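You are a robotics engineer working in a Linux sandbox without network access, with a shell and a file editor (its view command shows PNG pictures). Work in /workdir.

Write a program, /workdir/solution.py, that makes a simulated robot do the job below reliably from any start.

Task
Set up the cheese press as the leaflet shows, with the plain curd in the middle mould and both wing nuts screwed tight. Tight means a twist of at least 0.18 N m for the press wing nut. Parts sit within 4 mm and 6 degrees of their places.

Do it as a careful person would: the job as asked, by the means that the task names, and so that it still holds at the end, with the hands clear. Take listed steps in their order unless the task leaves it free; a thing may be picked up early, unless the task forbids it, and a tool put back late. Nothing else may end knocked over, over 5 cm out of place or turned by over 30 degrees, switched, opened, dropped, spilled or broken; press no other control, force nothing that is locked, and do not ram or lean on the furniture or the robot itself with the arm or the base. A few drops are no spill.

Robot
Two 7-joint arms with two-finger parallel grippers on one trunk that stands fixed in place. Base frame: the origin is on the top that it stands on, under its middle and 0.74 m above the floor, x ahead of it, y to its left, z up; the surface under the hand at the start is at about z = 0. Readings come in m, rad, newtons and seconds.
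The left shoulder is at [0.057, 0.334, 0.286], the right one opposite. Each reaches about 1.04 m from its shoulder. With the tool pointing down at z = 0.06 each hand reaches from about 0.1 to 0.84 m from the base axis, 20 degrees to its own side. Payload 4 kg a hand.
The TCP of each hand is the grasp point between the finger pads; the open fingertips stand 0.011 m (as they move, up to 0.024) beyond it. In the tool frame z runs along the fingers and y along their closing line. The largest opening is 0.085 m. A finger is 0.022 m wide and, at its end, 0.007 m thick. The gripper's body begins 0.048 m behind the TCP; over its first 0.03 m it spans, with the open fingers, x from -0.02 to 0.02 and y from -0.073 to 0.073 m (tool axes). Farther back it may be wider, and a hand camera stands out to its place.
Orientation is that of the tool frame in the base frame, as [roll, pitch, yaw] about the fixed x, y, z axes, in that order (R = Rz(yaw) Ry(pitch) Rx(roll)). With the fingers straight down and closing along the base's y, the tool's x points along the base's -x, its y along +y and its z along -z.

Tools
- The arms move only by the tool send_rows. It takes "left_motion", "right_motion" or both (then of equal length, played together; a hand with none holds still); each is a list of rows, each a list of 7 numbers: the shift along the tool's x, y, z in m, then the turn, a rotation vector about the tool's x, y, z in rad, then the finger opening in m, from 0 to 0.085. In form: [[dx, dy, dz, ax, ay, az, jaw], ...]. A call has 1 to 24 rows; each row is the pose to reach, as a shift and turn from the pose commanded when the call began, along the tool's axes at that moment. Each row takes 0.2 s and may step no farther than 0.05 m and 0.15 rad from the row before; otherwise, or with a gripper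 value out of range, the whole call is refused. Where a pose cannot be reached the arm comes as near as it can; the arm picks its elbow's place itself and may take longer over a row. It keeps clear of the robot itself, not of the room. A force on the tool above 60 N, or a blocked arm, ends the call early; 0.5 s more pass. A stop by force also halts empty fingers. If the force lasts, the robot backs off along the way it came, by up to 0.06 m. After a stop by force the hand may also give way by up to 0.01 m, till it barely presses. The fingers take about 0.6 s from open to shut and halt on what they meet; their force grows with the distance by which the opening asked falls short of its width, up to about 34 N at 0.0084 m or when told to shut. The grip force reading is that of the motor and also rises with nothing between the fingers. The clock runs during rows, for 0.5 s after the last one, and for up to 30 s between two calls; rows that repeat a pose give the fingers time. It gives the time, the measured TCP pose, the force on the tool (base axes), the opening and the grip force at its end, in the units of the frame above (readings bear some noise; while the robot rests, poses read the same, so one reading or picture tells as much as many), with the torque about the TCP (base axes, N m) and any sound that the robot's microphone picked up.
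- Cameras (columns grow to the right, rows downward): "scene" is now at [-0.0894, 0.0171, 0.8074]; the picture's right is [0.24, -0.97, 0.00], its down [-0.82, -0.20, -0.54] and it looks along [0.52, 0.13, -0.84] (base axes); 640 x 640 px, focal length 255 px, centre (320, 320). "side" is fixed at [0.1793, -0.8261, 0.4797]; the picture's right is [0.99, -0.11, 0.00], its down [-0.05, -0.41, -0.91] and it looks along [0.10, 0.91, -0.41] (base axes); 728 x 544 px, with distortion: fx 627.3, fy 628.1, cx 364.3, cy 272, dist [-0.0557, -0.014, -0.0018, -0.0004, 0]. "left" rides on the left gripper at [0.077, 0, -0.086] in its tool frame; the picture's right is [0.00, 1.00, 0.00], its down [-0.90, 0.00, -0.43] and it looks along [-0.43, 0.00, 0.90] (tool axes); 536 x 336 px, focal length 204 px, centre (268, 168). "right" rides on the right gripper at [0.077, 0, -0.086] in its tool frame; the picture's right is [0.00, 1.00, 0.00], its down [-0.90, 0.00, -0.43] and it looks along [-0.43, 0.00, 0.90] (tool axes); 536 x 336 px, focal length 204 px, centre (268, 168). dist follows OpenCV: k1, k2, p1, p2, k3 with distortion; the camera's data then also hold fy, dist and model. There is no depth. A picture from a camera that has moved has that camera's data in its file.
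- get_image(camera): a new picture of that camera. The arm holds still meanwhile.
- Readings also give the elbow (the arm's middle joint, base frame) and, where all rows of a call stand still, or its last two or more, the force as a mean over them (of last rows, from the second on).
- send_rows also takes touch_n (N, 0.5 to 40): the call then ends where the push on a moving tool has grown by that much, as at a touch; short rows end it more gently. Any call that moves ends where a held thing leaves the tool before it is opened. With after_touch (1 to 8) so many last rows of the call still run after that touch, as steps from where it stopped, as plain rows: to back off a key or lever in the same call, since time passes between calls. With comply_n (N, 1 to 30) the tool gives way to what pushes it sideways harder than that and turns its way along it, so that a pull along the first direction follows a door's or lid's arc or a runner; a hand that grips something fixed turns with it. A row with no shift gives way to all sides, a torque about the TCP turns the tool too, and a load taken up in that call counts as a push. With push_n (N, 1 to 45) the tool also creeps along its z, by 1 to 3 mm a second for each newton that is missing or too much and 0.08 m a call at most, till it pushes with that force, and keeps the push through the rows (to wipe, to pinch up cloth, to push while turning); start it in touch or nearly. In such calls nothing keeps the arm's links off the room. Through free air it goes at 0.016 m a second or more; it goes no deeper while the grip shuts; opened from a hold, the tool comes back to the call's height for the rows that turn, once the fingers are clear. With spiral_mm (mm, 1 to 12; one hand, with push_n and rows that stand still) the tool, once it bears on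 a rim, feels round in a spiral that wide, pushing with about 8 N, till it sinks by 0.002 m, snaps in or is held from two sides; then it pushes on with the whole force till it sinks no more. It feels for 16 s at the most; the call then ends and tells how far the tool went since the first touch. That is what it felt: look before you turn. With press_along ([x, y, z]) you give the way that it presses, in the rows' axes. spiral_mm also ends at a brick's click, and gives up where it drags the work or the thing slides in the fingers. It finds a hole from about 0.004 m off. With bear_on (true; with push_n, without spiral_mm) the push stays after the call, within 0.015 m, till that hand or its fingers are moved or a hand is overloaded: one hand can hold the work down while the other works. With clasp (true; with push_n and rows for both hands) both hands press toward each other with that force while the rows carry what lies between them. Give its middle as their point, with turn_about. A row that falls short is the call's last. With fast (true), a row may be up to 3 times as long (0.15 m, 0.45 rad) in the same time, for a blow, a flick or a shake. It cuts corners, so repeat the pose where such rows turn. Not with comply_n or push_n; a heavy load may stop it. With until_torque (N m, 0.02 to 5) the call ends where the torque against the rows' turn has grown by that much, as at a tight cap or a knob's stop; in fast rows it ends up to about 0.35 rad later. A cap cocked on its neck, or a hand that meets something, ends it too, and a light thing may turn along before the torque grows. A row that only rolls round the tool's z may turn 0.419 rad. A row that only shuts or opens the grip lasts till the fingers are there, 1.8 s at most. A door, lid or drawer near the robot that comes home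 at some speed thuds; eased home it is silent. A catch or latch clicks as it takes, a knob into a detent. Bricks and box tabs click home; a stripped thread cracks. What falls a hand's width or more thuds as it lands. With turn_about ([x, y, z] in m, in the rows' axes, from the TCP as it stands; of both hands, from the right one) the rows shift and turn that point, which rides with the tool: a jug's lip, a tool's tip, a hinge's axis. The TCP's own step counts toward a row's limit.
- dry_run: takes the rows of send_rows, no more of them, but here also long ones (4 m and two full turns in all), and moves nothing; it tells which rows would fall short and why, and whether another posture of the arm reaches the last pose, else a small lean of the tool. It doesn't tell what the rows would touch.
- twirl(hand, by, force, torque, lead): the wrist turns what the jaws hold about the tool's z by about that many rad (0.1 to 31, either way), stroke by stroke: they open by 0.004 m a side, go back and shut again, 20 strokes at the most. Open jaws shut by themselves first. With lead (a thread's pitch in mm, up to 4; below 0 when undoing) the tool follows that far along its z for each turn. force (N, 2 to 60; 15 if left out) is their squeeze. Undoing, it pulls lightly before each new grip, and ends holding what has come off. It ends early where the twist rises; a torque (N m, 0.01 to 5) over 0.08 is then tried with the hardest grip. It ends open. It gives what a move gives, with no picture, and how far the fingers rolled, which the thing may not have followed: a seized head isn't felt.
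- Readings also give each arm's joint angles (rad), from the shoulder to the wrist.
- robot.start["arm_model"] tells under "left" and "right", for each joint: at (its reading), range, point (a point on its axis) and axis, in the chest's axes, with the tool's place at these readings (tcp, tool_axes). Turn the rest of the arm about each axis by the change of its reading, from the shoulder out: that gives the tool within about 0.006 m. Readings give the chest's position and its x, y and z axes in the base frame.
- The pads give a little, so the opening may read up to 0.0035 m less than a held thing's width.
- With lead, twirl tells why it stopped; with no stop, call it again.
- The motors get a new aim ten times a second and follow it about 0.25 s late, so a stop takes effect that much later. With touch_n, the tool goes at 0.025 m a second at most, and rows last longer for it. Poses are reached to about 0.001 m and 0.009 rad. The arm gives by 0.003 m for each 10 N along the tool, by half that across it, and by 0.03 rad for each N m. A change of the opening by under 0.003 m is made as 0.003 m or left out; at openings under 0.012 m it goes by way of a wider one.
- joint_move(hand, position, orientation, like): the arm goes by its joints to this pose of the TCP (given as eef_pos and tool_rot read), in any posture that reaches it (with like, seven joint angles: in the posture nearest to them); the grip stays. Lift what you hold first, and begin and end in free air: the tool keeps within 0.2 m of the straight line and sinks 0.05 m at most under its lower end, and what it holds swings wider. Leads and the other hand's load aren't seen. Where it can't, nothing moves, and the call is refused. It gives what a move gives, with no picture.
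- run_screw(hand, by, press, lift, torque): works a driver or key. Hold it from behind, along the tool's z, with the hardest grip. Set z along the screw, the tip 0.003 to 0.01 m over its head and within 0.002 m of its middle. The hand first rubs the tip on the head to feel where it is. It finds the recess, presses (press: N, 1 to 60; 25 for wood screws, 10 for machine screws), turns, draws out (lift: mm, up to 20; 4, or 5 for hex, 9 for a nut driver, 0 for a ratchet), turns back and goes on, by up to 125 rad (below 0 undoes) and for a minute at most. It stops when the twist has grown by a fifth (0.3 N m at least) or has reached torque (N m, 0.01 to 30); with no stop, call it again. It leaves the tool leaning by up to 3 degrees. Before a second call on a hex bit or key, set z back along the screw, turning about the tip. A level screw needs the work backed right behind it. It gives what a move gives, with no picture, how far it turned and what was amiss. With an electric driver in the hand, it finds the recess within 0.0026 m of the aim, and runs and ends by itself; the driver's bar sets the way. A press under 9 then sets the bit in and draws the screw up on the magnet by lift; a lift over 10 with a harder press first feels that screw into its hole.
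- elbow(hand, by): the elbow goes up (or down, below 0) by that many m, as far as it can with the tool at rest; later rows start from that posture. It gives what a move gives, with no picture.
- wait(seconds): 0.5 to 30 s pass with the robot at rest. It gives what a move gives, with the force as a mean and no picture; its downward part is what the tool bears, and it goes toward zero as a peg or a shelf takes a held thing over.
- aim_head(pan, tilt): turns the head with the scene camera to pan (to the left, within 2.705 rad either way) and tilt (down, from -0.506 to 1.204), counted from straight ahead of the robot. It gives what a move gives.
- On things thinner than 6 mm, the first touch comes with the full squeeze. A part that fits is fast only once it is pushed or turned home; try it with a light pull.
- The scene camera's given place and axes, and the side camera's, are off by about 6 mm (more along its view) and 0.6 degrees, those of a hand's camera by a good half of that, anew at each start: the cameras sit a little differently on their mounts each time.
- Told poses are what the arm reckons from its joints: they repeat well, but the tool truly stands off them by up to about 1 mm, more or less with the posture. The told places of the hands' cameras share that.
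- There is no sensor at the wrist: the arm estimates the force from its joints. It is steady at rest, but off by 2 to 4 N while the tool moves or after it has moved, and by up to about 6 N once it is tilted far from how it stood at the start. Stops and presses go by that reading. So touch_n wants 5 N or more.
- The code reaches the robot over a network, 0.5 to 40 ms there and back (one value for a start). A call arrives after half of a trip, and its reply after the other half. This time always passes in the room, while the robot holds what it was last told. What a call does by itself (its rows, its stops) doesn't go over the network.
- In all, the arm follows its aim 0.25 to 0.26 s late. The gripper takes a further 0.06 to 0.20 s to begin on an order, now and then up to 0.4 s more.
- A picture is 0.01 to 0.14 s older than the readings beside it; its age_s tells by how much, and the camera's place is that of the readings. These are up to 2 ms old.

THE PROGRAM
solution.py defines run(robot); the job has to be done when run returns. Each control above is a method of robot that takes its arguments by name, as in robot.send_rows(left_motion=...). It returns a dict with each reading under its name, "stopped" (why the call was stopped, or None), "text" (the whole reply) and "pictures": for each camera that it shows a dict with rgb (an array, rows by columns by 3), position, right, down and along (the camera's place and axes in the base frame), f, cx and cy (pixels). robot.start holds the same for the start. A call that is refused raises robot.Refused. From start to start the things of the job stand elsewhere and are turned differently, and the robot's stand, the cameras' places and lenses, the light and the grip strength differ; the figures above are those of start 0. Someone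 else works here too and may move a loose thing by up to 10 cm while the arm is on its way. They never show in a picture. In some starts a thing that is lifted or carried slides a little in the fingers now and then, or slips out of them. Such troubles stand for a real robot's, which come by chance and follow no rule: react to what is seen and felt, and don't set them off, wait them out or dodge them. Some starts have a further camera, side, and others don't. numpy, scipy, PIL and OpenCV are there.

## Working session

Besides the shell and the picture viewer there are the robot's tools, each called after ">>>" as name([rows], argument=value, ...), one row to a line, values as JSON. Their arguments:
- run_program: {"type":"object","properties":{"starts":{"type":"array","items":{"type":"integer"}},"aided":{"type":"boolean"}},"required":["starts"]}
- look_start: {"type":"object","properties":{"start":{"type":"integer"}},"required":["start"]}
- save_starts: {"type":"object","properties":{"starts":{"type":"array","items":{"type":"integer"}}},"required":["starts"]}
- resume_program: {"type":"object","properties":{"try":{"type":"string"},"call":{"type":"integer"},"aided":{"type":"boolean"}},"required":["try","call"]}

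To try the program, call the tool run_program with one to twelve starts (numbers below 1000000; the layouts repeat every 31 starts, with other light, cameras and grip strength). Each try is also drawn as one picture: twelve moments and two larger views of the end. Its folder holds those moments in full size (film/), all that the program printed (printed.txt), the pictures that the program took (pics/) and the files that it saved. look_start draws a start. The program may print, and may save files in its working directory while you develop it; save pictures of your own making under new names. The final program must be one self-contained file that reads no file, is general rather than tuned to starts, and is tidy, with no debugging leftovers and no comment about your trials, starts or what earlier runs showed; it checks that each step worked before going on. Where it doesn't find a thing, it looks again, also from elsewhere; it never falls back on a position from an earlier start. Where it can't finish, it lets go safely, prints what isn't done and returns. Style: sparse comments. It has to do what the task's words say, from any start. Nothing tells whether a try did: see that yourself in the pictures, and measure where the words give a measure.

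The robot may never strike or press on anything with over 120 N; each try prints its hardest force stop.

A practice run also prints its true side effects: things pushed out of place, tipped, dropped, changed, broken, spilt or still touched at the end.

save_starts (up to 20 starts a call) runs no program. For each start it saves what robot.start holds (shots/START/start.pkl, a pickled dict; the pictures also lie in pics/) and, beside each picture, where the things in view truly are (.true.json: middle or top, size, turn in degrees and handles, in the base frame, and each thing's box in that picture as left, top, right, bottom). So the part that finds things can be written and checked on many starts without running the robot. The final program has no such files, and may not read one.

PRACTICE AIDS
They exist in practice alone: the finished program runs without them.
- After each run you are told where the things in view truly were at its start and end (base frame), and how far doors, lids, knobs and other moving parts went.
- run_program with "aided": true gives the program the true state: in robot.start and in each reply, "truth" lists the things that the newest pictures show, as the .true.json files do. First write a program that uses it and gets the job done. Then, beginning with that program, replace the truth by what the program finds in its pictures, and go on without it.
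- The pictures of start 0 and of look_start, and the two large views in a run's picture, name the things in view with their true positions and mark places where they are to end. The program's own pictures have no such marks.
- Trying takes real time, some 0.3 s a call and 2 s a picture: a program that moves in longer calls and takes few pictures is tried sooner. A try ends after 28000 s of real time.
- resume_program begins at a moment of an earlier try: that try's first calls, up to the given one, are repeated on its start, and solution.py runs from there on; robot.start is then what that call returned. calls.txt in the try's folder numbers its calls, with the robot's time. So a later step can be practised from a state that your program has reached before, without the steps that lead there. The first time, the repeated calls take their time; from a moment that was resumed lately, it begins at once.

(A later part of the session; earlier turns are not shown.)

```bash
cd /workdir && cat dev/p3_parts.py && sed -n 1,330p dev/p6_job.py
```

```text
# ---------------------------------------------------------------- the parts

ROD_X, ROD_TOP, THREAD_END, FOOT_TOP, BOSS_X = 128, 160.5, 134.5, 24, 66
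BOARD_TOP, FALLEN = 0.008, 40 * DEG


def rod_holes(r, height):
    return [Cylinder(r, -1, height, s * ROD_X, weights=(0, 0, 2)) for s in (1, -1)]


def rod_end(side):
    return [Cylinder(4, ROD_TOP - 22, ROD_TOP - 0.7, side * ROD_X, weights=(0, 1, 1)),
            Cylinder(3.4, ROD_TOP - 0.7, ROD_TOP, side * ROD_X, weights=(0, 0, 2))]


def bar(width, height):
    return Shape([slab(290, width, 0, height, (0.3, 0.3, 1))], rod_holes(5.15, height))


def ring(outer, inner, height, weights, gap):
    return Shape([Cylinder(outer, 0, height, weights=weights)], [Cylinder(inner, -1, height, weights=(0, 0, 1))], gap)


def wing(side):
    outline = (6.5, 1), (17.2, 6.2), (18.6, 14.6), (16.1, 17.7), (11.6, 16.7), (6.5, 9.7)
    return Prism([(side * x, -1.75, z) for x, z in outline], (0, 3.5, 0), (1, 0.5, 1))


class Kind:
    """A sort of part; falls are the tilts and spins (degrees) in which it can lie when it doesn't stand."""

    def __init__(self, name, count, shape, tint, falls=()):
        self.name, self.count, self.shape, self.tint, self.falls = name, count, shape, np.array(tint), falls
        self.height, self.long = shape.size[2], shape.size[0] > 0.1
        self.round = abs(shape.size[0] - shape.size[1]) < MM
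        self.two_way = falls == ON_SIDE or name.endswith('bar')

    def looks(self, pose):
        """The shape to match with pictures: a spring that lies shows its coils rather than its outline."""
        return COILS if self is SPRING and pose.tilt > FALLEN else self.shape


STEEL = (0.18, 0.16, 0.3)
ON_SIDE = [(90, 0)]
CURD = Shape([Cylinder(21, 2.5, 24.4, weights=(0.5, 1, 1)), Cylinder(2, 0, 26, weights=(0, 0, 0))])
FOOT = Kind('foot', 1, Shape([slab(298.6, 98.6, 0, FOOT_TOP - 0.7, (0.3, 0.3, 1))]
                             + [Cylinder(4, FOOT_TOP, ROD_TOP, s * ROD_X, weights=(0.5, 0.3, 1)) for s in (1, -1)]),
            (0.21, 0.10, 0.1))
PAN = Kind('whey pan', 1, Shape([slab(210, 62, 0, 11, (0.3, 0.3, 1))]
                                + [box(s * 105, s * 143, -15, 15, 0, 8, (0.3, 0.3, 1)) for s in (1, -1)],
                                [slab(205, 57, 4, 11, (0.2, 0, 0.3))] + rod_holes(5, 8)), STEEL)
PLATE = Kind('draining plate', 1, Shape([slab(200, 52.5, 0, 12, (0.3, 0.3, 1))]
                                        + [Cylinder(21.5, 12, 16, s * BOSS_X, weights=(0.5, 0, 0.5)) for s in (1, 0, -1)]),
             (-0.24, 0.52, 0.06))
MOULD = Kind('mould', 3, ring(26, 22.75, 43.1, (0.5, 1, 1), 2), (0.18, 0.09, 0.54), ON_SIDE)
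CHILLI = Kind('chilli curd', 1, CURD, (0.51, -0.29, 0.28), ON_SIDE)
PLAIN = Kind('plain curd', 1, CURD, (0.26, -0.06, 0.4), ON_SIDE)
HERB = Kind('herb curd', 1, CURD, (0.12, -0.20, 0.38), ON_SIDE)
FOLLOWER = Kind('follower', 3, Shape([Cylinder(21.85, 0, 11.2, weights=(0.5, 1, 1)), Cylinder(9.75, 11.2, 31.3, weights=(0.3, 1, 1))]),
                (0.46, -0.31, 0.19), [(120, 0), (180, 0)])
WOOD_BAR = Kind('wooden bar', 1, bar(30, 14), (0.44, -0.26, 0.31))
RED_BAR = Kind('red bar', 1, bar(24, 8), (1.0, 0.14, 0.0))
SPRING = Kind('spring', 2, ring(8.05, 5.2, 24, (0.5, 1, 1), 1), STEEL, ON_SIDE)
COILS = Shape(SPRING.shape.solids + [Cylinder(8.05, z, z + 4, weights=(0.8, 0, 0.8)) for z in (2, 10, 18)], SPRING.shape.hollows, 1)
WASHER = Kind('washer', 2, ring(12, 4.45, 2.6, (0.3, 0.3, 1), 1), (0.45, -0.69, -0.09), ON_SIDE)
NUT = Kind('wing nut', 2, Shape([Cylinder(7.2, 0, 10.7, weights=(0.5, 0.5, 1)), wing(1), wing(-1)],
                                [Cylinder(4.1, -1, 10.7, weights=(0, 0, 1))], 1), STEEL, [(90, 17), (90, -17), (132, 0), (180, 0)])
KINDS = [FOOT, PAN, PLATE, WOOD_BAR, RED_BAR, MOULD, CHILLI, PLAIN, HERB, FOLLOWER, WASHER, SPRING, NUT]

CURDS, SMALL_STEEL = (CHILLI, PLAIN, HERB), (SPRING, NUT)

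# The width between the pads, then the ways to hold it, best first: the lean of the tool (degrees), the height of the
# fingertips over the part's underside and their distance from its middle toward the camera (mm).
HOLDS = {PAN: (62, [(25, 1.2, 15), (15, 1.2, 24)]),
         PLATE: (52.5, [(0, 6, 0), (15, 4.5, 0), (-15, 4.5, 0), (0, 6, 28), (15, 4.5, 28)]),
         MOULD: (52, [(15, 20, 0), (0, 22, 0), (-20, 20, 0), (30, 20, 0)]),
         FOLLOWER: (20, [(15, 15, 0), (0, 16, 0), (-20, 15, 0), (30, 15, 0)]),
         SPRING: (16.5, [(20, 7, 0), (0, 10.5, 0), (-20, 7, 0), (35, 6, 0)]),
         WASHER: (24, [(0, -1.5, 0), (15, -4, 0), (-15, -4, 0), (0, 0.6, 0)]),
         NUT: (15, [(0, 1.5, 0)])}
HOLDS.update({curd: (42, [(0, 13, 0), (15, 11, 0), (-15, 11, 0), (30, 9, 0)]) for curd in CURDS})
HOLDS.update({kind: (width, [(lean, z, aside) for z in (low, 1.2) for lean, aside in ((15, 24), (30, 8), (0, 36))])
              for kind, width, low in ((WOOD_BAR, 30, -3), (RED_BAR, 24, -5))})

# For parts that are only moved or stood up: the width between the pads, the height of the grip and its places along the part.
SHIFT_HOLDS = {kind: (HOLDS[kind][0], kind.height / 2, [0]) for kind in HOLDS}
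SHIFT_HOLDS.update({PAN: (62, 5.5, [0, 40, -40]), PLATE: (52.5, 8, [0, 35, -35, 70, -70]), RED_BAR: (24, 4, [0, 40, -40]),
                    WOOD_BAR: (30, 7, [0, 45, -45, 90, -90]), FOLLOWER: (44, 6, [0]), SPRING: (16.5, 16, [0]),
                    NUT: (3.5, 14.5, [18.5, -18.5])})
WING_TIPS = (39, 14, [0])


# ---------------------------------------------------------------- the job

CRUISE, STEEP = 0.235, 37 * DEG
LOOKOUTS = [(0.46, 0.36, 15), (0.46, 0.11, 15), (0.26, 0.08, 30), (0.28, 0.30, 30)]
MORE_LOOKOUTS = [(0.17, 0.12, 35), (0.36, 0.2, 20), (0.5, 0.25, 10), (0.4, 0.5, 20), (0.24, 0.52, 30), (0.38, -0.03, 20)]
SPINS = np.arange(24) * 15 * DEG
NUT_SEAT, PITCH, NARROW = 151.5, 1.5 * MM, 0.004

# The leaflet's steps: the part, the number of the earlier part that carries it (0 is the foot), and in that one's frame
# the place along it, the height of the seat and the height at which the two begin to engage (mm).
STEPS = ([(PAN, 0, 0, FOOT_TOP, ROD_TOP), (PLATE, 1, 0, 4, 11)]
         + [(MOULD, 2, x, 12, 16) for x in (BOSS_X, 0, -BOSS_X)]
         + [(CHILLI, 3, 0, 4, 43), (PLAIN, 4, 0, 4, 43), (HERB, 5, 0, 4, 43)]
         + [(FOLLOWER, mould, 0, 30, 43) for mould in (3, 4, 5)]
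         + [(kind, 0, x, z, ROD_TOP) for kind, z in ((WOOD_BAR, 101.5), (SPRING, 115.5), (RED_BAR, 139.5), (WASHER, 147.5), (NUT, NUT_SEAT))
            for x in ((0,) if kind.long else (ROD_X, -ROD_X))])


def grasp(kind, hold, spin):
    """The tool's pose in the frame of the part."""
    lean, height, aside = hold
    R = down(spin, lean * DEG)
    tips = Z * (height + 11 * abs(np.sin(lean * DEG))) * MM - turn(spin * Z) @ X * aside * MM
    return Pose(tips - tip(HOLDS[kind][0] * MM) * R[:, 2], R)


def opening(width):
    return min(OPEN, width + (0.006 if width < 0.018 else 0.014))


def spins(kind):
    return SPINS if kind.round else (0, np.pi)


def upright_tool(place, tips, yaw, jaw):
    return Pose(np.r_[place[:2], tips + tip(jaw)], down(yaw))


def aloft(tool, height=CRUISE):
    """The pose over the tool; a great lean is cut to one that the wrist allows on any heading."""
    lean = np.pi - tool.tilt
    if lean > STEEP:
        tool = tool.turned(turn_of(turn_onto(tool.R[:, 2], -Z)) * (1 - 20 * DEG / lean))
    return tool + Z * max(0, height - tool.p[2])


def right_way_up(thing):
    if thing.kind.two_way and thing.pose.R[2, 2] < 0:
        thing.pose = thing.pose * Pose(Z * thing.kind.height, turn(np.pi * X))
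    return thing


class Seat:
    """Where a part belongs: on a base thing, at x and z (mm) in its frame; it begins to engage at the height mouth."""

    def __init__(self, kind, base, x, z, mouth):
        self.kind, self.base, self.offset, self.depth = kind, base, np.array([x, 0, z]) * MM, (mouth - z) * MM
        self.on_rod = base.kind is FOOT

    def pose(self, base=None):
        base = base or self.base.pose
        return Pose(base(self.offset), turn(base.yaw * Z))


class Job:
    def __init__(self, robot):
        self.arms = [Arm(robot, 'left'), Arm(robot, 'right')]
        self.loose, self.fitted, self.failed, self.turners = [], [], [], []
        self.room = self.foot = self.lost = self.upset = None
        self.regrips = self.searches = 0

    # ------------------------------------------------------------ getting about

    def clearance(self, points, but=()):
        return min(0.03, self.room.distance(points), *(t.distance(points) for t in self.loose + self.fitted if t not in but))

    def screens(self, thing):
        return [(t.shape, t.pose) for t in self.loose + self.fitted
                if t is not thing and t.distance(thing.pose(thing.shape.corners)) < 0.029]

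    def single_out(self, thing, view):
        return view.apart_from(t for t in self.loose + self.fitted if t is not thing and t.kind not in SMALL_STEEL)

    def outline(self, arm, tool, jaw=None):
        points = gripper_points(round(max(arm.width, jaw or 0), 2))
        if arm.held:
            points = np.vstack([points] + [arm.grip(part[0]) for part in arm.held.shape.fixed])
        return tool(points)

    def make_way(self, arm):
        for other in self.arms:
            if other.wound_up and not other.held or other is not arm and np.linalg.norm(other.tool.p - other.home.p) > 0.05:
                self.park(other)

    def travel(self, arm, target, jaw=None):
        self.make_way(arm)
        self.cross(arm, target, jaw)

    def park(self, arm):
        if arm.wound_up:
            with contextlib.suppress(Trouble):
                arm.rise(max(0.01, 0.3 - arm.tool.p[2]))
            if arm.tool.p[2] > 0.24:
                arm.unwind(arm.home)
        self.cross(arm, arm.home, None if arm.held else OPEN)
        if arm.wound_up:
            arm.unwind(arm.home)

    def cross(self, arm, target, jaw):
        if np.linalg.norm(arm.aim.R - target.R) > 0.3:
            for tool in (arm.aim, target):
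                if np.pi - tool.tilt > STEEP:
                    self.hop(arm, self.lowest_over(aloft(tool, 0.12), self.outline(arm, Pose(), jaw), 0.01, [arm.held]), jaw)
        self.hop(arm, target, jaw)

    def hop(self, arm, target, jaw):
        """Up, across and down, no higher than the things on the way call for."""
        start, points = arm.aim, self.outline(arm, Pose(), jaw)
        shares = np.linspace(0, 1, 8 + int(np.linalg.norm(target.p - start.p) / 0.015))
        for floor in np.arange(0.062, 0.21, 0.012) if self.room else [0.2]:
            a, b = (p + Z * max(0, floor - p(points)[:, 2].min()) for p in (start, target))
            laps = arm.laps(a, b, arm.joints[6]) if len(shares) > 14 or np.linalg.norm(a.R - b.R) > 0.5 else 0
            gaps = [self.clearance(p(points), [arm.held]) for p in between(a, b, shares, laps)] if self.room else [0]
            if min(gaps) > max(0.005, min(0.014, gaps[0] - 0.002, gaps[-1] - 0.002)):
                break
        if a.p[2] > start.p[2] + 0.002:
            arm.rise(a.p[2] - start.p[2])
        arm.go(b, jaw, laps=laps)
        if b.p[2] > target.p[2] + 0.002:
            if self.lowest_over(target, points, 2 * MM, [arm.held]) is target:
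                arm.go(target)
            elif arm.blocked(target):
                raise Trouble(f'the {arm.name} hand met something on its way down')

    def lowest_over(self, tool, points, gap, but=()):
        """The tool pose, or as near to it as the points (tool frame) can come from above and keep the gap to all things."""
        things = [t for t in self.loose + self.fitted if t not in but]
        for z in np.arange(0.2 - tool(points)[:, 2].min(), -0.008, -0.008).clip(0):
            if any(t.distance(tool(points) + Z * z) < gap for t in things):
                return tool + Z * (z + 0.008)
        return tool

    # ------------------------------------------------------------ looking round

    def look_from(self, arm, lookouts):
        views = []
        for x, y, lean in lookouts:
            R = down(0, lean * DEG)
            self.travel(arm, Pose(np.array([x, y * arm.side, 0.345]) - R @ CAMERA.p, R), OPEN)
            views.append(arm.look())
        return views

    def look_closely(self, arm, tool, top, end_above=True):
        """Pictures from above the tool pose and from beside that place."""
        above = tool + Z * (max(0.068, top + 0.03) - tool(pad(OPEN, 1).corners)[:, 2].min())
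        ahead, left, hand = unit(-tool.R[:, 0] * (1, 1, 0)), unit(tool.R[:, 1] * (1, 1, 0)), gripper_points(OPEN)
        aside = max((above + 0.02 * Z + a * ahead + b * left for a in (0.045, 0, -0.03) for b in (0.045, -0.045)),
                    key=lambda p: min(self.clearance(p(hand)), 0.012) + min(arm.ease(p), 0.2) / 10)
        views = []
        for pose in (aside, above) if end_above else (above, aside):
            with contextlib.suppress(Short) if pose is aside else contextlib.nullcontext():
                self.travel(arm, self.lowest_over(pose, hand, 5 * MM), OPEN)
            views.append(arm.look())
        return views

    def begin(self):
        for arm in self.arms:
            x, y, z = arm.tool.p
            arm.go(Pose((min(x, 0.4), y, max(z, 0.34)), arm.tool.R), OPEN)
        for arm in self.arms:
            arm.unwind(arm.home)
        views = []
        for arm in self.arms:
            own = []
            for lookouts in (LOOKOUTS, MORE_LOOKOUTS):
                own += self.look_from(arm, lookouts)
                arm.white = board_white(own)
                for view in own:
                    view.set_white(arm.white)
                found = detect([FOOT], own, [], Room(own), 1.4)
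                if found:
                    break
            else:
                raise Trouble('the foot of the press is not in sight')
            foot = found[0].pose
            for back, yaw in ((0.05, 90), (0.09, 180)):
                self.travel(arm, Pose((foot.p[0] - back, foot.p[1], CRUISE), down(arm.side * yaw * DEG)), OPEN)
                own.append(arm.look())
            arm.mount = calibrate(own, foot)
            note(arm.name, 'mount', (arm.mount.p - CAMERA.p) / MM, turn_of(arm.mount.R @ CAMERA.R.T) / DEG, 'white', arm.white)  #D
            for view in own:
                view.set_mount(arm.mount)
            views += own
        self.room = Room(views)
        self.foot = locate([FOOT], foot.p, foot.yaw, views, self.room, 15)
        level = Pose(np.r_[self.foot.pose.p[:2], BOARD_TOP], turn(self.foot.pose.yaw % np.pi * Z))
        self.foot.pose = fit(FOOT.shape, level, views, (1, 1, 0.01), (0.001, 0.001, 1))
        self.fitted, self.room.foot = [self.foot], self.foot
        self.take_stock(views)
        checkpoint(self)  #D

    def take_stock(self, views):
        kinds = [t.kind for t in self.loose + self.fitted]
        wanted = [kind for kind in KINDS for _ in range(kind.count - kinds.count(kind))]
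        if set(wanted) & set(SMALL_STEEL):
            wanted += self.alike(NUT)
        self.loose += [right_way_up(t) for t in detect(wanted, views, self.loose + self.fitted, self.room)]
        note('stock', [(t.kind.name[:7], *(t.middle / MM).round().astype(int).tolist(), round(t.pose.tilt / DEG), round(float(t.score), 2)) for t in self.loose])  #D
        snap('survey', views, [(t.shape, t.pose) for t in self.loose])  #D

    def find_foot(self, views):
        """Measures the foot anew; if it has been moved, what is fitted has moved with it."""
        old, screens = self.foot.pose, [(t.shape, t.pose) for t in self.fitted[1:]]
        for reach, step, turns in ((15, 1.5, np.arange(-8, 8.1, 0.8)), (90, 2, np.arange(-36, 37))):
            new = search(FOOT.shape, [old.turned(a * DEG * Z) for a in turns], views, lattice(reach, step), 1, screens)[0][1]
            new = fit(FOOT.shape, new, views, (1, 1, 0.01), (0.001, 0.001, 1), screens=screens)
            a, b = (scores(FOOT.shape, pose, views, lattice(1.4, 0.7), 0, screens, most=300).max() for pose in (old, new))
            if max(a, b) > 0.5:
                break
        note('  foot %.2f %.2f' % (a, b), (new.p - old.p) / MM, '%.2f' % (wrap(new.yaw - old.yaw) / DEG))  #D
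        snap('foot', views, [(FOOT.shape, new)])  #D
        if b > a + 0.08:
            for thing in self.fitted:
                thing.pose = new * old.inv * thing.pose

    def lose(self, arm, thing):
        self.loose.remove(thing)
        self.lost, self.upset = thing, arm

    def review(self, arm):
        """After a mishap: sees whether the press has moved, and looks for a part that is lost."""
        x, y, _ = self.foot.pose.p
        views = self.look_from(arm, [(x - 0.06, (y + aside) * arm.side, 15) for aside in (0.07, -0.07)])
        self.find_foot(views)
        lost, self.lost, self.upset = self.lost, None, None
        if lost:
            self.seek(lost, views)
        if WOOD_BAR not in [t.kind for t in self.fitted]:
            for mould in [t for t in self.fitted if t.kind is MOULD and t.drags < 3 and self.off_boss(t, views)]:
                self.upset = arm
                self.reseat(mould)

    def overlook(self, thing):
        """The arm and the tool pose for a close look at the part; near the press, with the camera on the open side."""
        tools = [upright_tool(thing.middle, np.clip(thing.middle[2] + 0.03, 0.068, 0.2), yaw, OPEN) for yaw in SPINS]
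        if self.foot.distance(thing.middle * (1, 1, 0) + Z * 0.02 + Cylinder.ring(8) * 0.04) < 0.029:
            tools = [tool + Z * (0.2 - tool.p[2]) for tool in tools if tool.R[:, 0] @ self.outward(thing.middle) > 0.8]
        return self.easiest(tools, OPEN)

    def seek(self, lost, views):
        """Looks from close by round the place where a part was last or may be; returns whether it is found."""
        kind, others, close = lost.kind, self.loose + self.fitted, []
        with contextlib.suppress(Short):
            close = self.look_closely(*self.overlook(lost), min(0.17, lost.middle[2]))
        lost.score = judge(kind, lost.pose, close, self.screens(lost))
        found = retrace(lost, close + views, others, self.room) + detect(self.alike(kind), close + views, others, self.room)
        found = [t for t in found if t.kind is kind] or found or ([lost] if lost.score > 0.3 else [])
        note('  retraced', [(t.kind.name, t.middle / MM, round(t.pose.tilt / DEG), round(t.pose.yaw / DEG), round(float(t.score), 2)) for t in found])  #D
        snap('retrace', close + views[:2], [(t.shape, t.pose) for t in [lost] + found])  #D
        if found:
            thing = right_way_up(max(found, key=lambda t: t.score - np.linalg.norm(t.middle - lost.middle)))
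            thing.misses, thing.drags = lost.misses, lost.drags
            self.loose.append(thing)
        return bool(found)

    def off_boss(self, mould, views):
        """Whether the mould has been knocked aside; its pose is corrected then."""
        home = mould.seat.pose()
        shifts = np.vstack([lattice(20, 1.25) + Z * z * MM for z in (0, 2, 4)])
        merits = scores(MOULD.shape, home, views, shifts, 0, [(t.shape, t.pose) for t in self.fitted[:3]], most=200)
        note('  mould', shifts[merits.argmax()] / MM, '%.2f %.2f' % (merits.max(), merits[np.linalg.norm(shifts[:, :2], axis=1) < 3.3 * MM].max()))  #D
        if merits.max() < max(0.35, 1.08 * merits[np.linalg.norm(shifts[:, :2], axis=1) < 3.3 * MM].max()):
            return False
        mould.pose = fit(MOULD.shape, home + shifts[merits.argmax()], views, 1, 0.01, (2, 1.5, 1.25))
        snap('mould', views, [(MOULD.shape, mould.pose)])  #D
        return True

    def reseat(self, mould):
        """Slides a mould back onto its boss, with what it holds."""
        load, jaw = [t for t in self.fitted[1:] if mould in (t, t.seat.base)], opening(0.052)
        arm, tool = self.easiest([mould.pose * grasp(MOULD, (0, 22, 0), spin) for spin in SPINS], jaw, load)
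        shift, mould.drags = (mould.seat.pose().p - mould.pose.p) * (1, 1, 0), mould.drags + 1
        self.travel(arm, tool + Z * 0.05, jaw)
        for thing in load:
            thing.pose = thing.seat.pose()
        if not arm.blocked(tool):
            arm.grasp(0.047)
            arm.go(arm.aim + Z * 0.004)
            arm.blocked(arm.aim + shift, 0.01)
            arm.feel(arm.aim + Z * -0.009, 0.006, 6)
            note('  reseat', shift / MM, (arm.tool.p - tool.p) / MM, arm.width)  #D
            arm.wriggle(arm.aim + Z * MM, 0.004, 1.5 * MM, 8)
            note('  reseat', (arm.tool.p - tool.p) / MM)  #D
            arm.set_jaw(jaw)
        arm.rise(0.05)

    def alike(self, kind):
        return lookalikes(kind, [step[0] for step in STEPS[len(self.fitted) - 1:]])

    def candidates(self, kind):
        """Only a close look, or the count, tells a spring from a wing nut."""
        return [t for t in self.loose if t.kind is kind or kind in self.alike(t.kind) and (not t.inspected or self.alike(kind) == [kind])]

    def choose(self, seat):
        """The part to take next; while there is none, it looks the table over afresh and from more places."""
        kind, views = seat.kind, []
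        for lookouts in (LOOKOUTS, MORE_LOOKOUTS):
            if any(t.kind is kind for t in self.loose) or views and self.candidates(kind):
                break
            views += [v for arm in self.arms for v in self.look_from(arm, lookouts)]
            self.loose = [t for t in self.loose if (t.inspected or t.kind not in SMALL_STEEL)
                          and judge(t.kind, t.pose, nearest(views, t.middle), self.screens(t)) > 0.25]
            self.take_stock(views)
        if not self.candidates(kind):
            hunches = [t.pose for t in detect(self.alike(kind) * 2, views, self.loose + self.fitted, self.room, 0.35)]
            nooks = [self.foot.pose * Pose((x, 0, 0.05)) for x in (0, 0.1, -0.1)]
            note('  hunches', [p.p / MM for p in hunches])  #D
            self.searches += 1
            if not any(self.seek(Thing(kind, pose), views) for pose in hunches[:3] + nooks):
                raise Trouble(f'no {kind.name} is in sight')
        return min(self.candidates(kind), key=lambda t: 2 * (t.kind is not kind) + (t.pose.tilt > FALLEN) + (t.score < 0.36)
                   + np.linalg.norm(t.middle - seat.pose().p) - 1.5 * self.over_press(t.middle))

    def inspect(self, arm, thing, tool):
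        """Measures the part anew from above the tool pose that will take it."""
        bottom, top = np.sort(thing.pose(thing.shape.corners)[:, 2])[[0, -1]]
        views, screens = [self.single_out(thing, v) for v in self.look_closely(arm, tool, top)], self.screens(thing)
        floor = 0 if thing.kind.long else self.room.level(thing.middle + 0.025 * Cylinder.ring(8)).min()
```

```bash
cd /workdir && sed -n 331,680p dev/p6_job.py
```

```text
        heights = HEIGHTS + max(bottom, floor) - 0.008 if max(bottom, floor) > 0.024 else HEIGHTS[HEIGHTS > floor - MM]
        for reach, turns in ((10, [0]), (20, range(-21, 22, 7) if thing.kind.long else [0])):
            seen = max((right_way_up(locate(self.alike(thing.kind), thing.middle, thing.pose.yaw + a * DEG, views, self.room, reach,
                                            screens, heights)) for a in turns), key=lambda t: t.score)
            if seen.score > (0.6 if seen.kind.long else 0.38) and ends_show(seen.kind, seen.pose, views, screens):
                break
        note('  seen', seen.kind.name, '%.2f' % seen.score, 'moved', (seen.middle - thing.middle) / MM, 'z %.1f tilt %.1f' % (seen.pose.p[2] / MM, seen.pose.tilt / DEG))  #D
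        self.bring_to_rest(seen, views, screens)
        snap('see ' + seen.kind.name, views, [(seen.shape, seen.pose)])  #D
        seen.pose = min((seen.pose * Pose(R=turn(s * Z)) for s in spins(seen.kind)), key=lambda p: np.linalg.norm(p.R - thing.pose.R))
        seen.inspected, seen.misses, seen.drags = True, thing.misses, thing.drags
        self.loose[self.loose.index(thing)] = seen
        self.check_there(arm, seen, views[-1], ends_show(seen.kind, seen.pose, views, screens))
        return seen

    def bring_to_rest(self, thing, views, screens):
        """Refines the pose of a part that is level or has fallen, knowing what it rests on."""
        pose, level = thing.pose, thing.pose.tilt < 2 * DEG
        if level or pose.tilt > FALLEN:
            pose = Pose(pose.p, turn_onto(pose.R[:, 2], Z) @ pose.R) if level else pose
            gap = pose(thing.shape.corners)[:, 2].min() - np.median(self.room.level(pose(thing.shape.core)))
            rests = -(6.5 if thing.kind.long else 4) * MM < gap < (2.5 if level else 4) * MM
            thing.pose = fit(thing.shape, pose + Z * -gap * rests, views, (1, 1, 0.15 if rests else 1),
                             (0.01, 0.01, 2) if level else 1.5, screens=screens)

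    def check_there(self, arm, thing, view, sure=True):
        score = sure * judge(thing.kind, thing.pose, [view], self.screens(thing))
        note('  there %.2f support %.2f' % (score, support(thing.shape, thing.pose, [view], self.screens(thing))))  #D
        if score < 0.3: snap('there ' + thing.kind.name, [view], [(thing.shape, thing.pose)])  #D
        if score < (max(0.15, 0.4 * thing.score) if thing.kind in (WASHER, *SMALL_STEEL) else max(0.22, 0.5 * thing.score)):
            if self.over_press(thing.middle, 0.06) and thing.misses < 2:
                thing.misses += 1
                self.lose(arm, thing)
            else:
                self.loose.remove(thing)
            raise Trouble(f'the {thing.kind.name} is no longer there')

    # ------------------------------------------------------------ planning

    def strain(self, arm, tool, jaw, but=()):
        """What it costs to have the tool there: little where the arm is at ease and the hand is clear of things."""
        ease = min(arm.ease(tool), arm.ease(tool + Z * 0.07))
        if ease < 0:
            return np.inf
        points = tool(gripper_points(round(jaw, 3)))
        if points[:, 2].min() < -0.5 * MM:
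            return np.inf
        room = min(self.clearance(points + Z * z, but) for z in (0, 0.015, 0.035))
        room = min(room, self.room.distance(tool(gripper_points(round(max(0, jaw - 0.007), 3)))))
        memory = sum(12 * (a is arm) * np.exp(-np.sum((tool.R - p.R) ** 2) * 4 - np.sum((tool.p - p.p) ** 2) / 0.002)
                     + 8 * (abs(tool.R[:, 1] @ p.R[:, 1]) > 0.9) * np.exp(-np.sum((tool(0.02 * Z) - p(0.02 * Z)) ** 2) / 0.0003)
                     for a, p in self.failed)
        return (12 * max(0, 0.35 - ease) + 6 * np.clip(0.3 - arm.ease(aloft(tool)), 0, 1) + max(0, 3 - room / (4 * MM)) ** 2
                + 30 * (room < 0) + 2 * np.linalg.norm(tool.p - arm.shoulder) + memory)

    def release_height(self, tool, jaw):
        """How far above its seat a part must be let go for the fingers to stay clear."""
        points = tool(gripper_points(round(jaw, 3)))
        return next((z for z in np.arange(0, 0.04, 0.5 * MM) if all(t.distance(points + Z * z) > 1.3 * MM for t in self.fitted[1:])), 0.04)

    def seatings(self, arm, seat, held_at):
        """Cost, turn and last joint's angle for each way round that a part held like this can be seated."""
        kind, found = seat.kind, []
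        for spin in SPINS if kind is NUT else spins(kind):
            tool = seat.pose() * Pose(R=turn(spin * Z)) * held_at
            if not kind.long and seat.on_rod:
                tool = tool + Z * (seat.depth + 0.02)
            elif not seat.on_rod:
                tool = tool + Z * max(0.006, seat.depth + 0.01 - HOLDS[kind][1][0][1] * MM)
            cost, roll = self.strain(arm, tool, HOLDS[kind][0] * MM + 0.008, [arm.held]), arm.posture(tool)[6]
            found.append((cost + (kind is NUT) * 2 * abs(roll * arm.side + 2.2), spin, roll))
        return found

    def feasible(self, arm, *tools):
        """Whether the arm gets to these tool poses in turn, by way of the air above them."""
        self.make_way(arm)
        stops = [pose for tool in tools for pose in (aloft(tool), tool, aloft(tool))]
        return arm.reaches([aloft(arm.aim)] + stops[:-1])

    def best(self, options):
        """The cheapest of the options (cost, arm, tool poses, ...); one that the arm would fall short of costs more."""
        options = sorted(options, key=lambda o: o[0])
        for cost, arm, tools, *rest in options[:14]:
            if cost < options[0][0] + 30 and cost < 60 and self.feasible(arm, *tools):
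                return cost, arm, tools, *rest
        return options[0][0] + 30, *options[0][1:]

    def easiest(self, tools, jaw, but=()):
        _, arm, (tool,) = self.best([(self.strain(arm, tool, jaw, but), arm, (tool,)) for arm in self.arms for tool in tools])
        return arm, tool

    def plan(self, thing, seat):
        """Cost, arm, tool poses for taking and for seating, and turn at the seat."""
        kind, found = thing.kind, []
        for arm, (rank, hold) in itertools.product(self.arms, enumerate(HOLDS[kind][1])):
            ends = self.seatings(arm, seat, grasp(kind, hold, 0))
            for spin in spins(kind):
                tool = thing.pose * grasp(kind, hold, spin)
                if kind is WASHER and hold[1] < 0 and abs(tool.R[:, 1] @ self.foot.pose.R[:, 0]) < 0.985:
                    continue  # the fingers would land on the rails that it lies on
                cost, roll = self.strain(arm, tool, opening(HOLDS[kind][0] * MM), [thing]), arm.posture(tool)[6]
                end_cost, end_spin = min((c + 0.2 * abs(r - roll), s) for c, s, r in ends)
                over_seat = aloft(seat.pose() * Pose(R=turn(end_spin * Z)) * grasp(kind, hold, 0))
                found.append((cost + end_cost + 0.7 * rank + 0.1 * abs(abs(roll) - 1.5), arm, (tool, over_seat), end_spin - spin))
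        cost, arm, tools, spin = self.best(found)  #D
        note('  plan', arm.name, 'cost %.1f' % cost, 'lean %.0f' % (180 - tools[0].tilt / DEG), tools[0].p, arm.posture(tools[0])[[1, 3, 5, 6]])  #D
        return cost, arm, tools, spin  #D
        return self.best(found)

    def shift_grasps(self, thing):
        """Cost, arm, tool pose and width of each way to take a part only to move it, with the turn that rights it."""
        kind, pose = thing.kind, thing.pose
        fallen, floor = pose.tilt > FALLEN, self.room.level(thing.middle) + 0.6 * MM
        axis = unit(np.cross(pose.R[:, 2], Z)) if FALLEN < pose.tilt < 170 * DEG else pose.R[:, 1]
        if kind is NUT and pose.tilt > 150 * DEG:
            axis = unit(pose.R[:, 0] * (1, 1, 0)) * np.copysign(1, pose.R[:, 0] @ axis)
        holds = [(WING_TIPS, axis)] if kind is NUT and fallen else [(SHIFT_HOLDS[kind], axis)] + [(WING_TIPS, pose.R[:, 0])] * (kind is NUT)
        holds = [(width * MM, np.array([x, 0, z]) * MM, line) for (width, z, places), line in holds for x in places]
        leans = np.array([0, -15, 15, -35, 35, 55][:3 if kind is NUT and fallen else 6]) * DEG
        safe = np.arctan2(kind.shape.size[1], kind.height) - 18 * DEG
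        for arm, spin, lean, (width, place, line) in itertools.product(self.arms, (0, np.pi) if fallen else spins(kind), leans, holds):
            R, point = down(np.arctan2(line[1], line[0]) - np.pi / 2 + spin, lean), pose(place)
            if kind is NUT and fallen:
                point[2] += 1.5 * MM - abs(pose.R[2, 0]) * width / 2
            # A part that lies low is taken near the lower corner of the leaning fingertips.
            sine, cosine, depth = abs(np.sin(lean)), np.cos(lean), point[2] - floor
            corner = np.clip(0.011 - (depth - 4 * MM * cosine) / sine, 0, 0.006) if lean else 0
            beyond = min(4 * MM, (depth - (0.011 - corner) * sine) / cosine)
            aside = np.sign(R[2, 0]) * corner * R[:, 0]
            if kind is NUT and aside @ pose.R[:, 2] < 0:
                continue  # the lower wing would wedge under the fingertip
            tool = Pose(point + (beyond - tip(width)) * R[:, 2] + aside, R)
            cost = self.strain(arm, tool, opening(width), [thing]) + abs(lean) + 6 * max(0, 2 - beyond / MM)
            cost += 50 * abs(place[0]) * kind.long + 2 * (line is not axis)
            turns = lean + np.array([40, 25]) * DEG if spin else np.array([68, 55, 40]) * DEG - lean
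            for angle in set(turns.clip(0, pose.tilt)) if fallen else (0,):
                left = fallen * (pose.tilt - angle)
                yield cost + 3 * left + np.clip(40 * (left - safe), 0, 20 if kind is NUT else 12), arm, tool, width, axis * angle

    def plan_shift(self, thing):
        """Cost, arm, tool poses for taking and for setting down, and width, to stand a part up or get it to a free place."""
        kind, pose, found = thing.kind, thing.pose, [(np.inf, None, (None, None), 0)]
        spots = [p for p in self.room.spots if self.clearance(p + Z * 0.01 + Cylinder.ring(8) * 0.02, [thing]) > 0.029]
        spots = [(np.linalg.norm(p - thing.middle) + 8 * (0.03 - self.foot.distance(p + Z * 0.01 + Cylinder.ring(8) * 0.055)), p)
                 for p in spots if np.linalg.norm(p - thing.middle) > 0.03]
        spots.sort(key=lambda spot: spot[0])
        yaws = np.arange(0, 2, 1 if kind.long else 0.25) * np.pi + (self.foot.pose.yaw - pose.yaw) * kind.long
        for cost, arm, tool, width, righting in sorted(self.shift_grasps(thing), key=lambda g: g[0])[:12]:
            part, ends = pose.turned(righting) if pose.tilt > FALLEN else Pose(pose.p, turn(pose.yaw * Z)), []
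            for (far, spot), yaw in itertools.product(spots[:12:1 if kind.long else 3], yaws):
                end = part.turned(yaw * Z)
                end = end + (spot - end(kind.shape.middle)) * (1, 1, 0)
                low = np.vstack([end(kind.shape.corners), (end * pose.inv * tool)(pad(width, 1).corners)])[:, 2].min()
                end = end + Z * (spot[2] - low)
                if cost < 60 and self.clearance(end(np.vstack([kind.shape.corners, kind.shape.core])), [thing]) > 0.008:
                    last = end * pose.inv * tool
                    strain = self.strain(arm, last + Z * MM, opening(width), [thing])
                    ends.append((cost + strain + 3 * far + 0.3 * np.linalg.norm(last.R - tool.R), arm, (tool, last), width))
            found += sorted(ends, key=lambda e: e[0])[:1]
        cost, arm, (tool, last), width = self.best(found)  #D
        note('  shift', 'cost %.1f' % cost, arm and (arm.name, (pose.inv(tool(tip(width) * Z)) / MM).round(), '%.0f' % (180 - tool.tilt / DEG), last.p, '%.0f' % (180 - last.tilt / DEG)))  #D
        return cost, arm, (tool, last), width  #D
        return self.best(found)

    def hindrance(self, thing, shift):
        """The cost of a level shift: low if it leaves room round the part and over it, high if the part would run into something."""
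        points = thing.pose(np.vstack([part[0] for part in thing.shape.fixed])) + Z * 1.5 * MM
        waist = points[np.linalg.norm(points - thing.middle, axis=1) < 0.06]
        over = thing.middle + np.vstack([Cylinder.ring(8) * r + Z * z for r in (0.015, 0.04) for z in (0.08, 0.1, 0.125)])
        gaps = [self.clearance(points + share * shift, [thing]) for share in np.linspace(0, 1, 6)]
        falls = (self.room.level(thing.middle + 1.3 * shift) > 0) != (self.room.level(thing.middle) > 0)
        if falls or min(gaps) < min(gaps[0], 0.003) - MM:
            return 99
        return sum(300 * (0.03 - self.clearance(p + shift, [thing])) for p in (waist, over)) + 60 * np.linalg.norm(shift)

    def slides(self, thing):
        """Cost, tool pose, opening and level shift for each way to drag a long part, or to push or pinch a small one."""
        kind, middle, corners, out = thing.kind, thing.middle, thing.pose(thing.shape.corners), self.outward(thing.middle)
        for way in Cylinder.ring(16) @ self.foot.pose.R.T:
            cost, length = min((self.hindrance(thing, way * length), length) for length in (0.025, 0.045, 0.07))
            heading = np.arctan2(way[1], way[0])
            if cost < 99 and kind.long:
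                for yaw in SPINS[::3]:
                    yield cost, upright_tool(middle, middle[2] + kind.height / 2, yaw, NARROW), NARROW, way * length
            if cost == 99 or kind.long:
                continue
            for pinch, spin, lean, aside in itertools.product(range(1 + (kind in SMALL_STEEL)), (0, np.pi), (0, 25, 40), (0, 0.005)):
                R = turn(lean * DEG * np.cross(Z, way if pinch else out)) @ down(heading + spin)
                across = (corners - middle) @ R[:, 1]
                jaw = round(opening(np.ptp(across)), 3) if pinch else NARROW
                hand = gripper_points(jaw) @ R.T
                lowest = hand[hand[:, 2] < hand[:, 2].min() + MM].mean(0)
                if pinch:
                    place = middle + R[:, 1] * (across.max() + across.min()) / 2 + way * (aside + lean / 8 * MM)
                else:
                    front = (hand[hand[:, 2] < lowest[2] + np.ptp(corners[:, 2])] - lowest) @ way
                    place = middle + out * aside - way * (((middle - corners) @ way).max() + front.max() + 0.003)
                floor = max(self.room.level(middle), min(BOARD_TOP, self.room.level(place + 0.018 * Cylinder.ring(12)).max()))
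                tool = Pose(np.r_[place[:2], floor + 1.2 * MM] - lowest, R)
                yield cost + 3 * pinch + lean / 10 + aside / 0.003, tool, jaw, way * length

    def plan_slide(self, thing):
        return self.best([(np.inf, None, (None, None), 0)]
                         + [(cost + max(self.strain(arm, t, jaw, [thing]) for t in (tool, tool + shift)), arm, (tool, tool + shift), jaw)
                            for cost, tool, jaw, shift in self.slides(thing) for arm in self.arms])

    # ------------------------------------------------------------ picking up

    def take(self, arm, thing, held_at, width):
        kind, tool, jaw = thing.kind, thing.pose * held_at, opening(width)
        up, corners = thing.pose.R[:, 2] if thing.pose.tilt < FALLEN else Z, thing.pose(thing.shape.corners)
        if not arm.reaches([tool]):
            raise Trouble(f'the {kind.name} is out of reach this way')
        thing.misses += 1
        tips = (tool(pad(jaw, 1).corners) @ up).min()
        near = tool + up * ((corners @ up).max() + 0.007 - tips)
        arm.go(near + Z * max(0, arm.aim.p[2] - near.p[2] - 0.01), jaw)
        blocked = arm.blocked(near)
        self.check_there(arm, thing, arm.look())
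        flat = kind is WASHER and corners[:, 2].max() < self.room.level(thing.middle) + 0.0045
        if blocked or arm.blocked(tool + Z * -0.004 * flat, 0.008 if flat else 0.015):
            note('  touched short', (arm.tool.p - tool.p) / MM)  #D
            if (arm.tool.p - tool.p) @ up > 2.5 * MM + max(0, (corners @ up).min() - tips):
                raise Trouble(f'the fingers met something beside the {kind.name}')
            arm.rise(0.8 * MM if flat else 1.2 * MM)
        if kind in CURDS:
            taken = arm.grasp_softly(width)
        else:
            arm.grasp(width - (5 if kind is MOULD else 9) * MM)
            taken = abs(arm.width - width + MM) < 2.8 * MM and arm.grips()
        note('  grip %.1f' % (arm.width / MM), (arm.tool.p - tool.p) / MM, 'F', arm.squeeze, 'jaw %.1f' % (arm.jaw / MM))  #D
        if not taken:
            arm.grasp(max(jaw, arm.width + 0.005))
            raise Trouble(f'the fingers missed the {kind.name}')
        arm.held, arm.grip = thing, held_at.inv + (arm.tool.inv * thing.pose)(held_at.p) * (1, 0, 1)
        self.failed.pop()
        thing.misses, arm.taken_at = 0, arm.tool
        if self.over_press(thing.middle):
            self.draw_out(arm)
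        else:
            try:
                arm.go(arm.aim + up * 0.025, step=0.015)
            except Slip:
                if not arm.grips():  # a light grip can pass for a slip
                    raise

    def approach(self, arm, thing, tool):
        self.failed.append((arm, tool))
        return self.inspect(arm, thing, tool)

    def pick(self, arm, thing, held_at):
        width = HOLDS[thing.kind][0] * MM
        seen = self.approach(arm, thing, thing.pose * held_at)
        before, now = (self.strain(arm, t.pose * held_at, opening(width), [seen]) for t in (thing, seen))
        if seen.kind is not thing.kind or seen.pose.tilt > FALLEN or now > before + 4:
            self.failed.pop()
            raise Trouble(f'the {thing.kind.name} lies otherwise than it seemed')
        self.take(arm, seen, held_at, width)

    def shift(self, thing, neighbours=True):
        """Stands a fallen part up, or gets one that is hard to take to a free place."""
        kind, fallen = thing.kind, thing.pose.tilt > FALLEN
        for looked in (False, True):
            cost, arm, (tool, last), width = self.plan_shift(thing)
            slides_left = 7 if cost > 60 else thing.misses + (1 if kind.long else 4)
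            awkward = cost > (28 if kind.long else 40) and thing.drags < slides_left
            if awkward and looked and self.slide(thing):
                return None
            if awkward and not looked:
                arm, tool = self.overlook(thing)
            elif cost > 60:
                break
            elif looked:
                self.failed.append((arm, tool))
                self.travel(arm, tool + Z * 0.06, opening(width))
                self.take(arm, thing, thing.pose.inv * tool, width)
                return self.set_down(arm, last)
            thing = self.approach(arm, thing, tool)
            self.failed.pop()
            if thing.kind is not kind or (thing.pose.tilt > FALLEN) != fallen:
                return None
        thing.misses += 1
        close = [t for t in self.loose if t is not thing and t.distance(thing.pose(thing.shape.corners)) < 0.025]
        if neighbours and close and thing.score > 0.3:
            return self.shift(close[thing.misses % len(close)], False)
        self.loose.remove(thing)
        raise Trouble(f'the {thing.kind.name} is out of reach')

    def slide(self, thing):
        """Moves a part that can't be taken where it lies to where it has more room; returns whether there is a way to."""
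        cost, arm, (tool, last), jaw = self.plan_slide(thing)
        if arm: note('  slide', arm.name, 'cost %.1f lean %.0f jaw %.0f' % (cost, 180 - tool.tilt / DEG, jaw / MM), tool.p / MM, (last.p - tool.p) / MM)  #D
        if cost > 56:
            return False
        kind, shift, thing.drags = thing.kind, last.p - tool.p, thing.drags + 1
        self.failed.append((arm, tool))
        self.travel(arm, tool + Z * (kind.height + 0.015), jaw)
        touched, start = arm.blocked(tool + Z * -0.016 * kind.long, 0.012), arm.tool
        with contextlib.suppress(Short, Slip):
            if kind.long and touched:
                arm.send(arm.way(arm.aim, arm.aim + shift, 0.004, 1), push_n=min(16, 5 + 3 * thing.drags))
            elif not kind.long and start.p[2] < tool.p[2] + 0.004:
                arm.grasp(NARROW)
                arm.go(arm.aim + Z * MM * (touched or jaw > NARROW))
                arm.blocked(arm.aim + shift, 0.015)
        if self.room.level(thing.middle) > 2 * BOARD_TOP:
            self.lose(arm, thing)
        thing.pose = thing.pose + (arm.tool.p - start.p) * (1, 1, 0)
        note('  slid', touched, (start.p - tool.p) / MM, (arm.tool.p - start.p) / MM, arm.force, 'w %.1f' % (arm.width / MM))  #D
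        arm.set_jaw(jaw)
        arm.go(arm.aim + Z * 0.003 + unit(shift) * -0.002)
        arm.rise(0.04)
        return True

    def set_down(self, arm, tool):
        thing = arm.held
        self.travel(arm, tool + Z * 0.03)
        arm.feel(tool + Z * -0.002, 0.012, 6)
        thing.pose = arm.tool * arm.grip
        self.let_go(arm)
        if thing.pose.tilt < FALLEN:
            thing.pose.R = turn_onto(thing.pose.R[:, 2], Z) @ thing.pose.R
        arm.go(arm.aim + Z * 0.05, step=0.015)
        note('  set down', thing.middle)  #D

    def let_go(self, arm):
        arm.held = None
        arm.set_jaw(arm.width + 0.011)

    def over_press(self, point, width=0.035):
        return np.all(np.abs(self.foot.pose.inv(point)[:2]) < (0.145, width))

    def outward(self, point):
        """The way straight off the side or the end of the press that is nearest to the point."""
        x, y, _ = self.foot.pose.inv(point)
        return self.foot.pose.R @ (np.copysign(1, x) * X if abs(x) - abs(y) > 0.1 else np.copysign(1, y) * Y)

    def draw_out(self, arm):
        """Lifts the held part clear of the rods with little force; where it is fast, it is left there."""
        bottom = (arm.tool * arm.grip)(arm.held.shape.corners)[:, 2].min()
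        target = arm.aim + Z * max(0.012, self.foot.pose.p[2] + (ROD_TOP + 8) * MM - bottom)
        for _ in range(4):
            arm.feel(target, 0.025, 8)
            if arm.tool.p[2] > target.p[2] - 0.003:
                return
            if arm.held.kind is not NUT:
                arm.wriggle(arm.aim, -0.004, MM, 8)
        arm.held.pose = arm.tool * arm.grip
        self.let_go(arm)
        raise Trouble('a part is stuck on the press')
```

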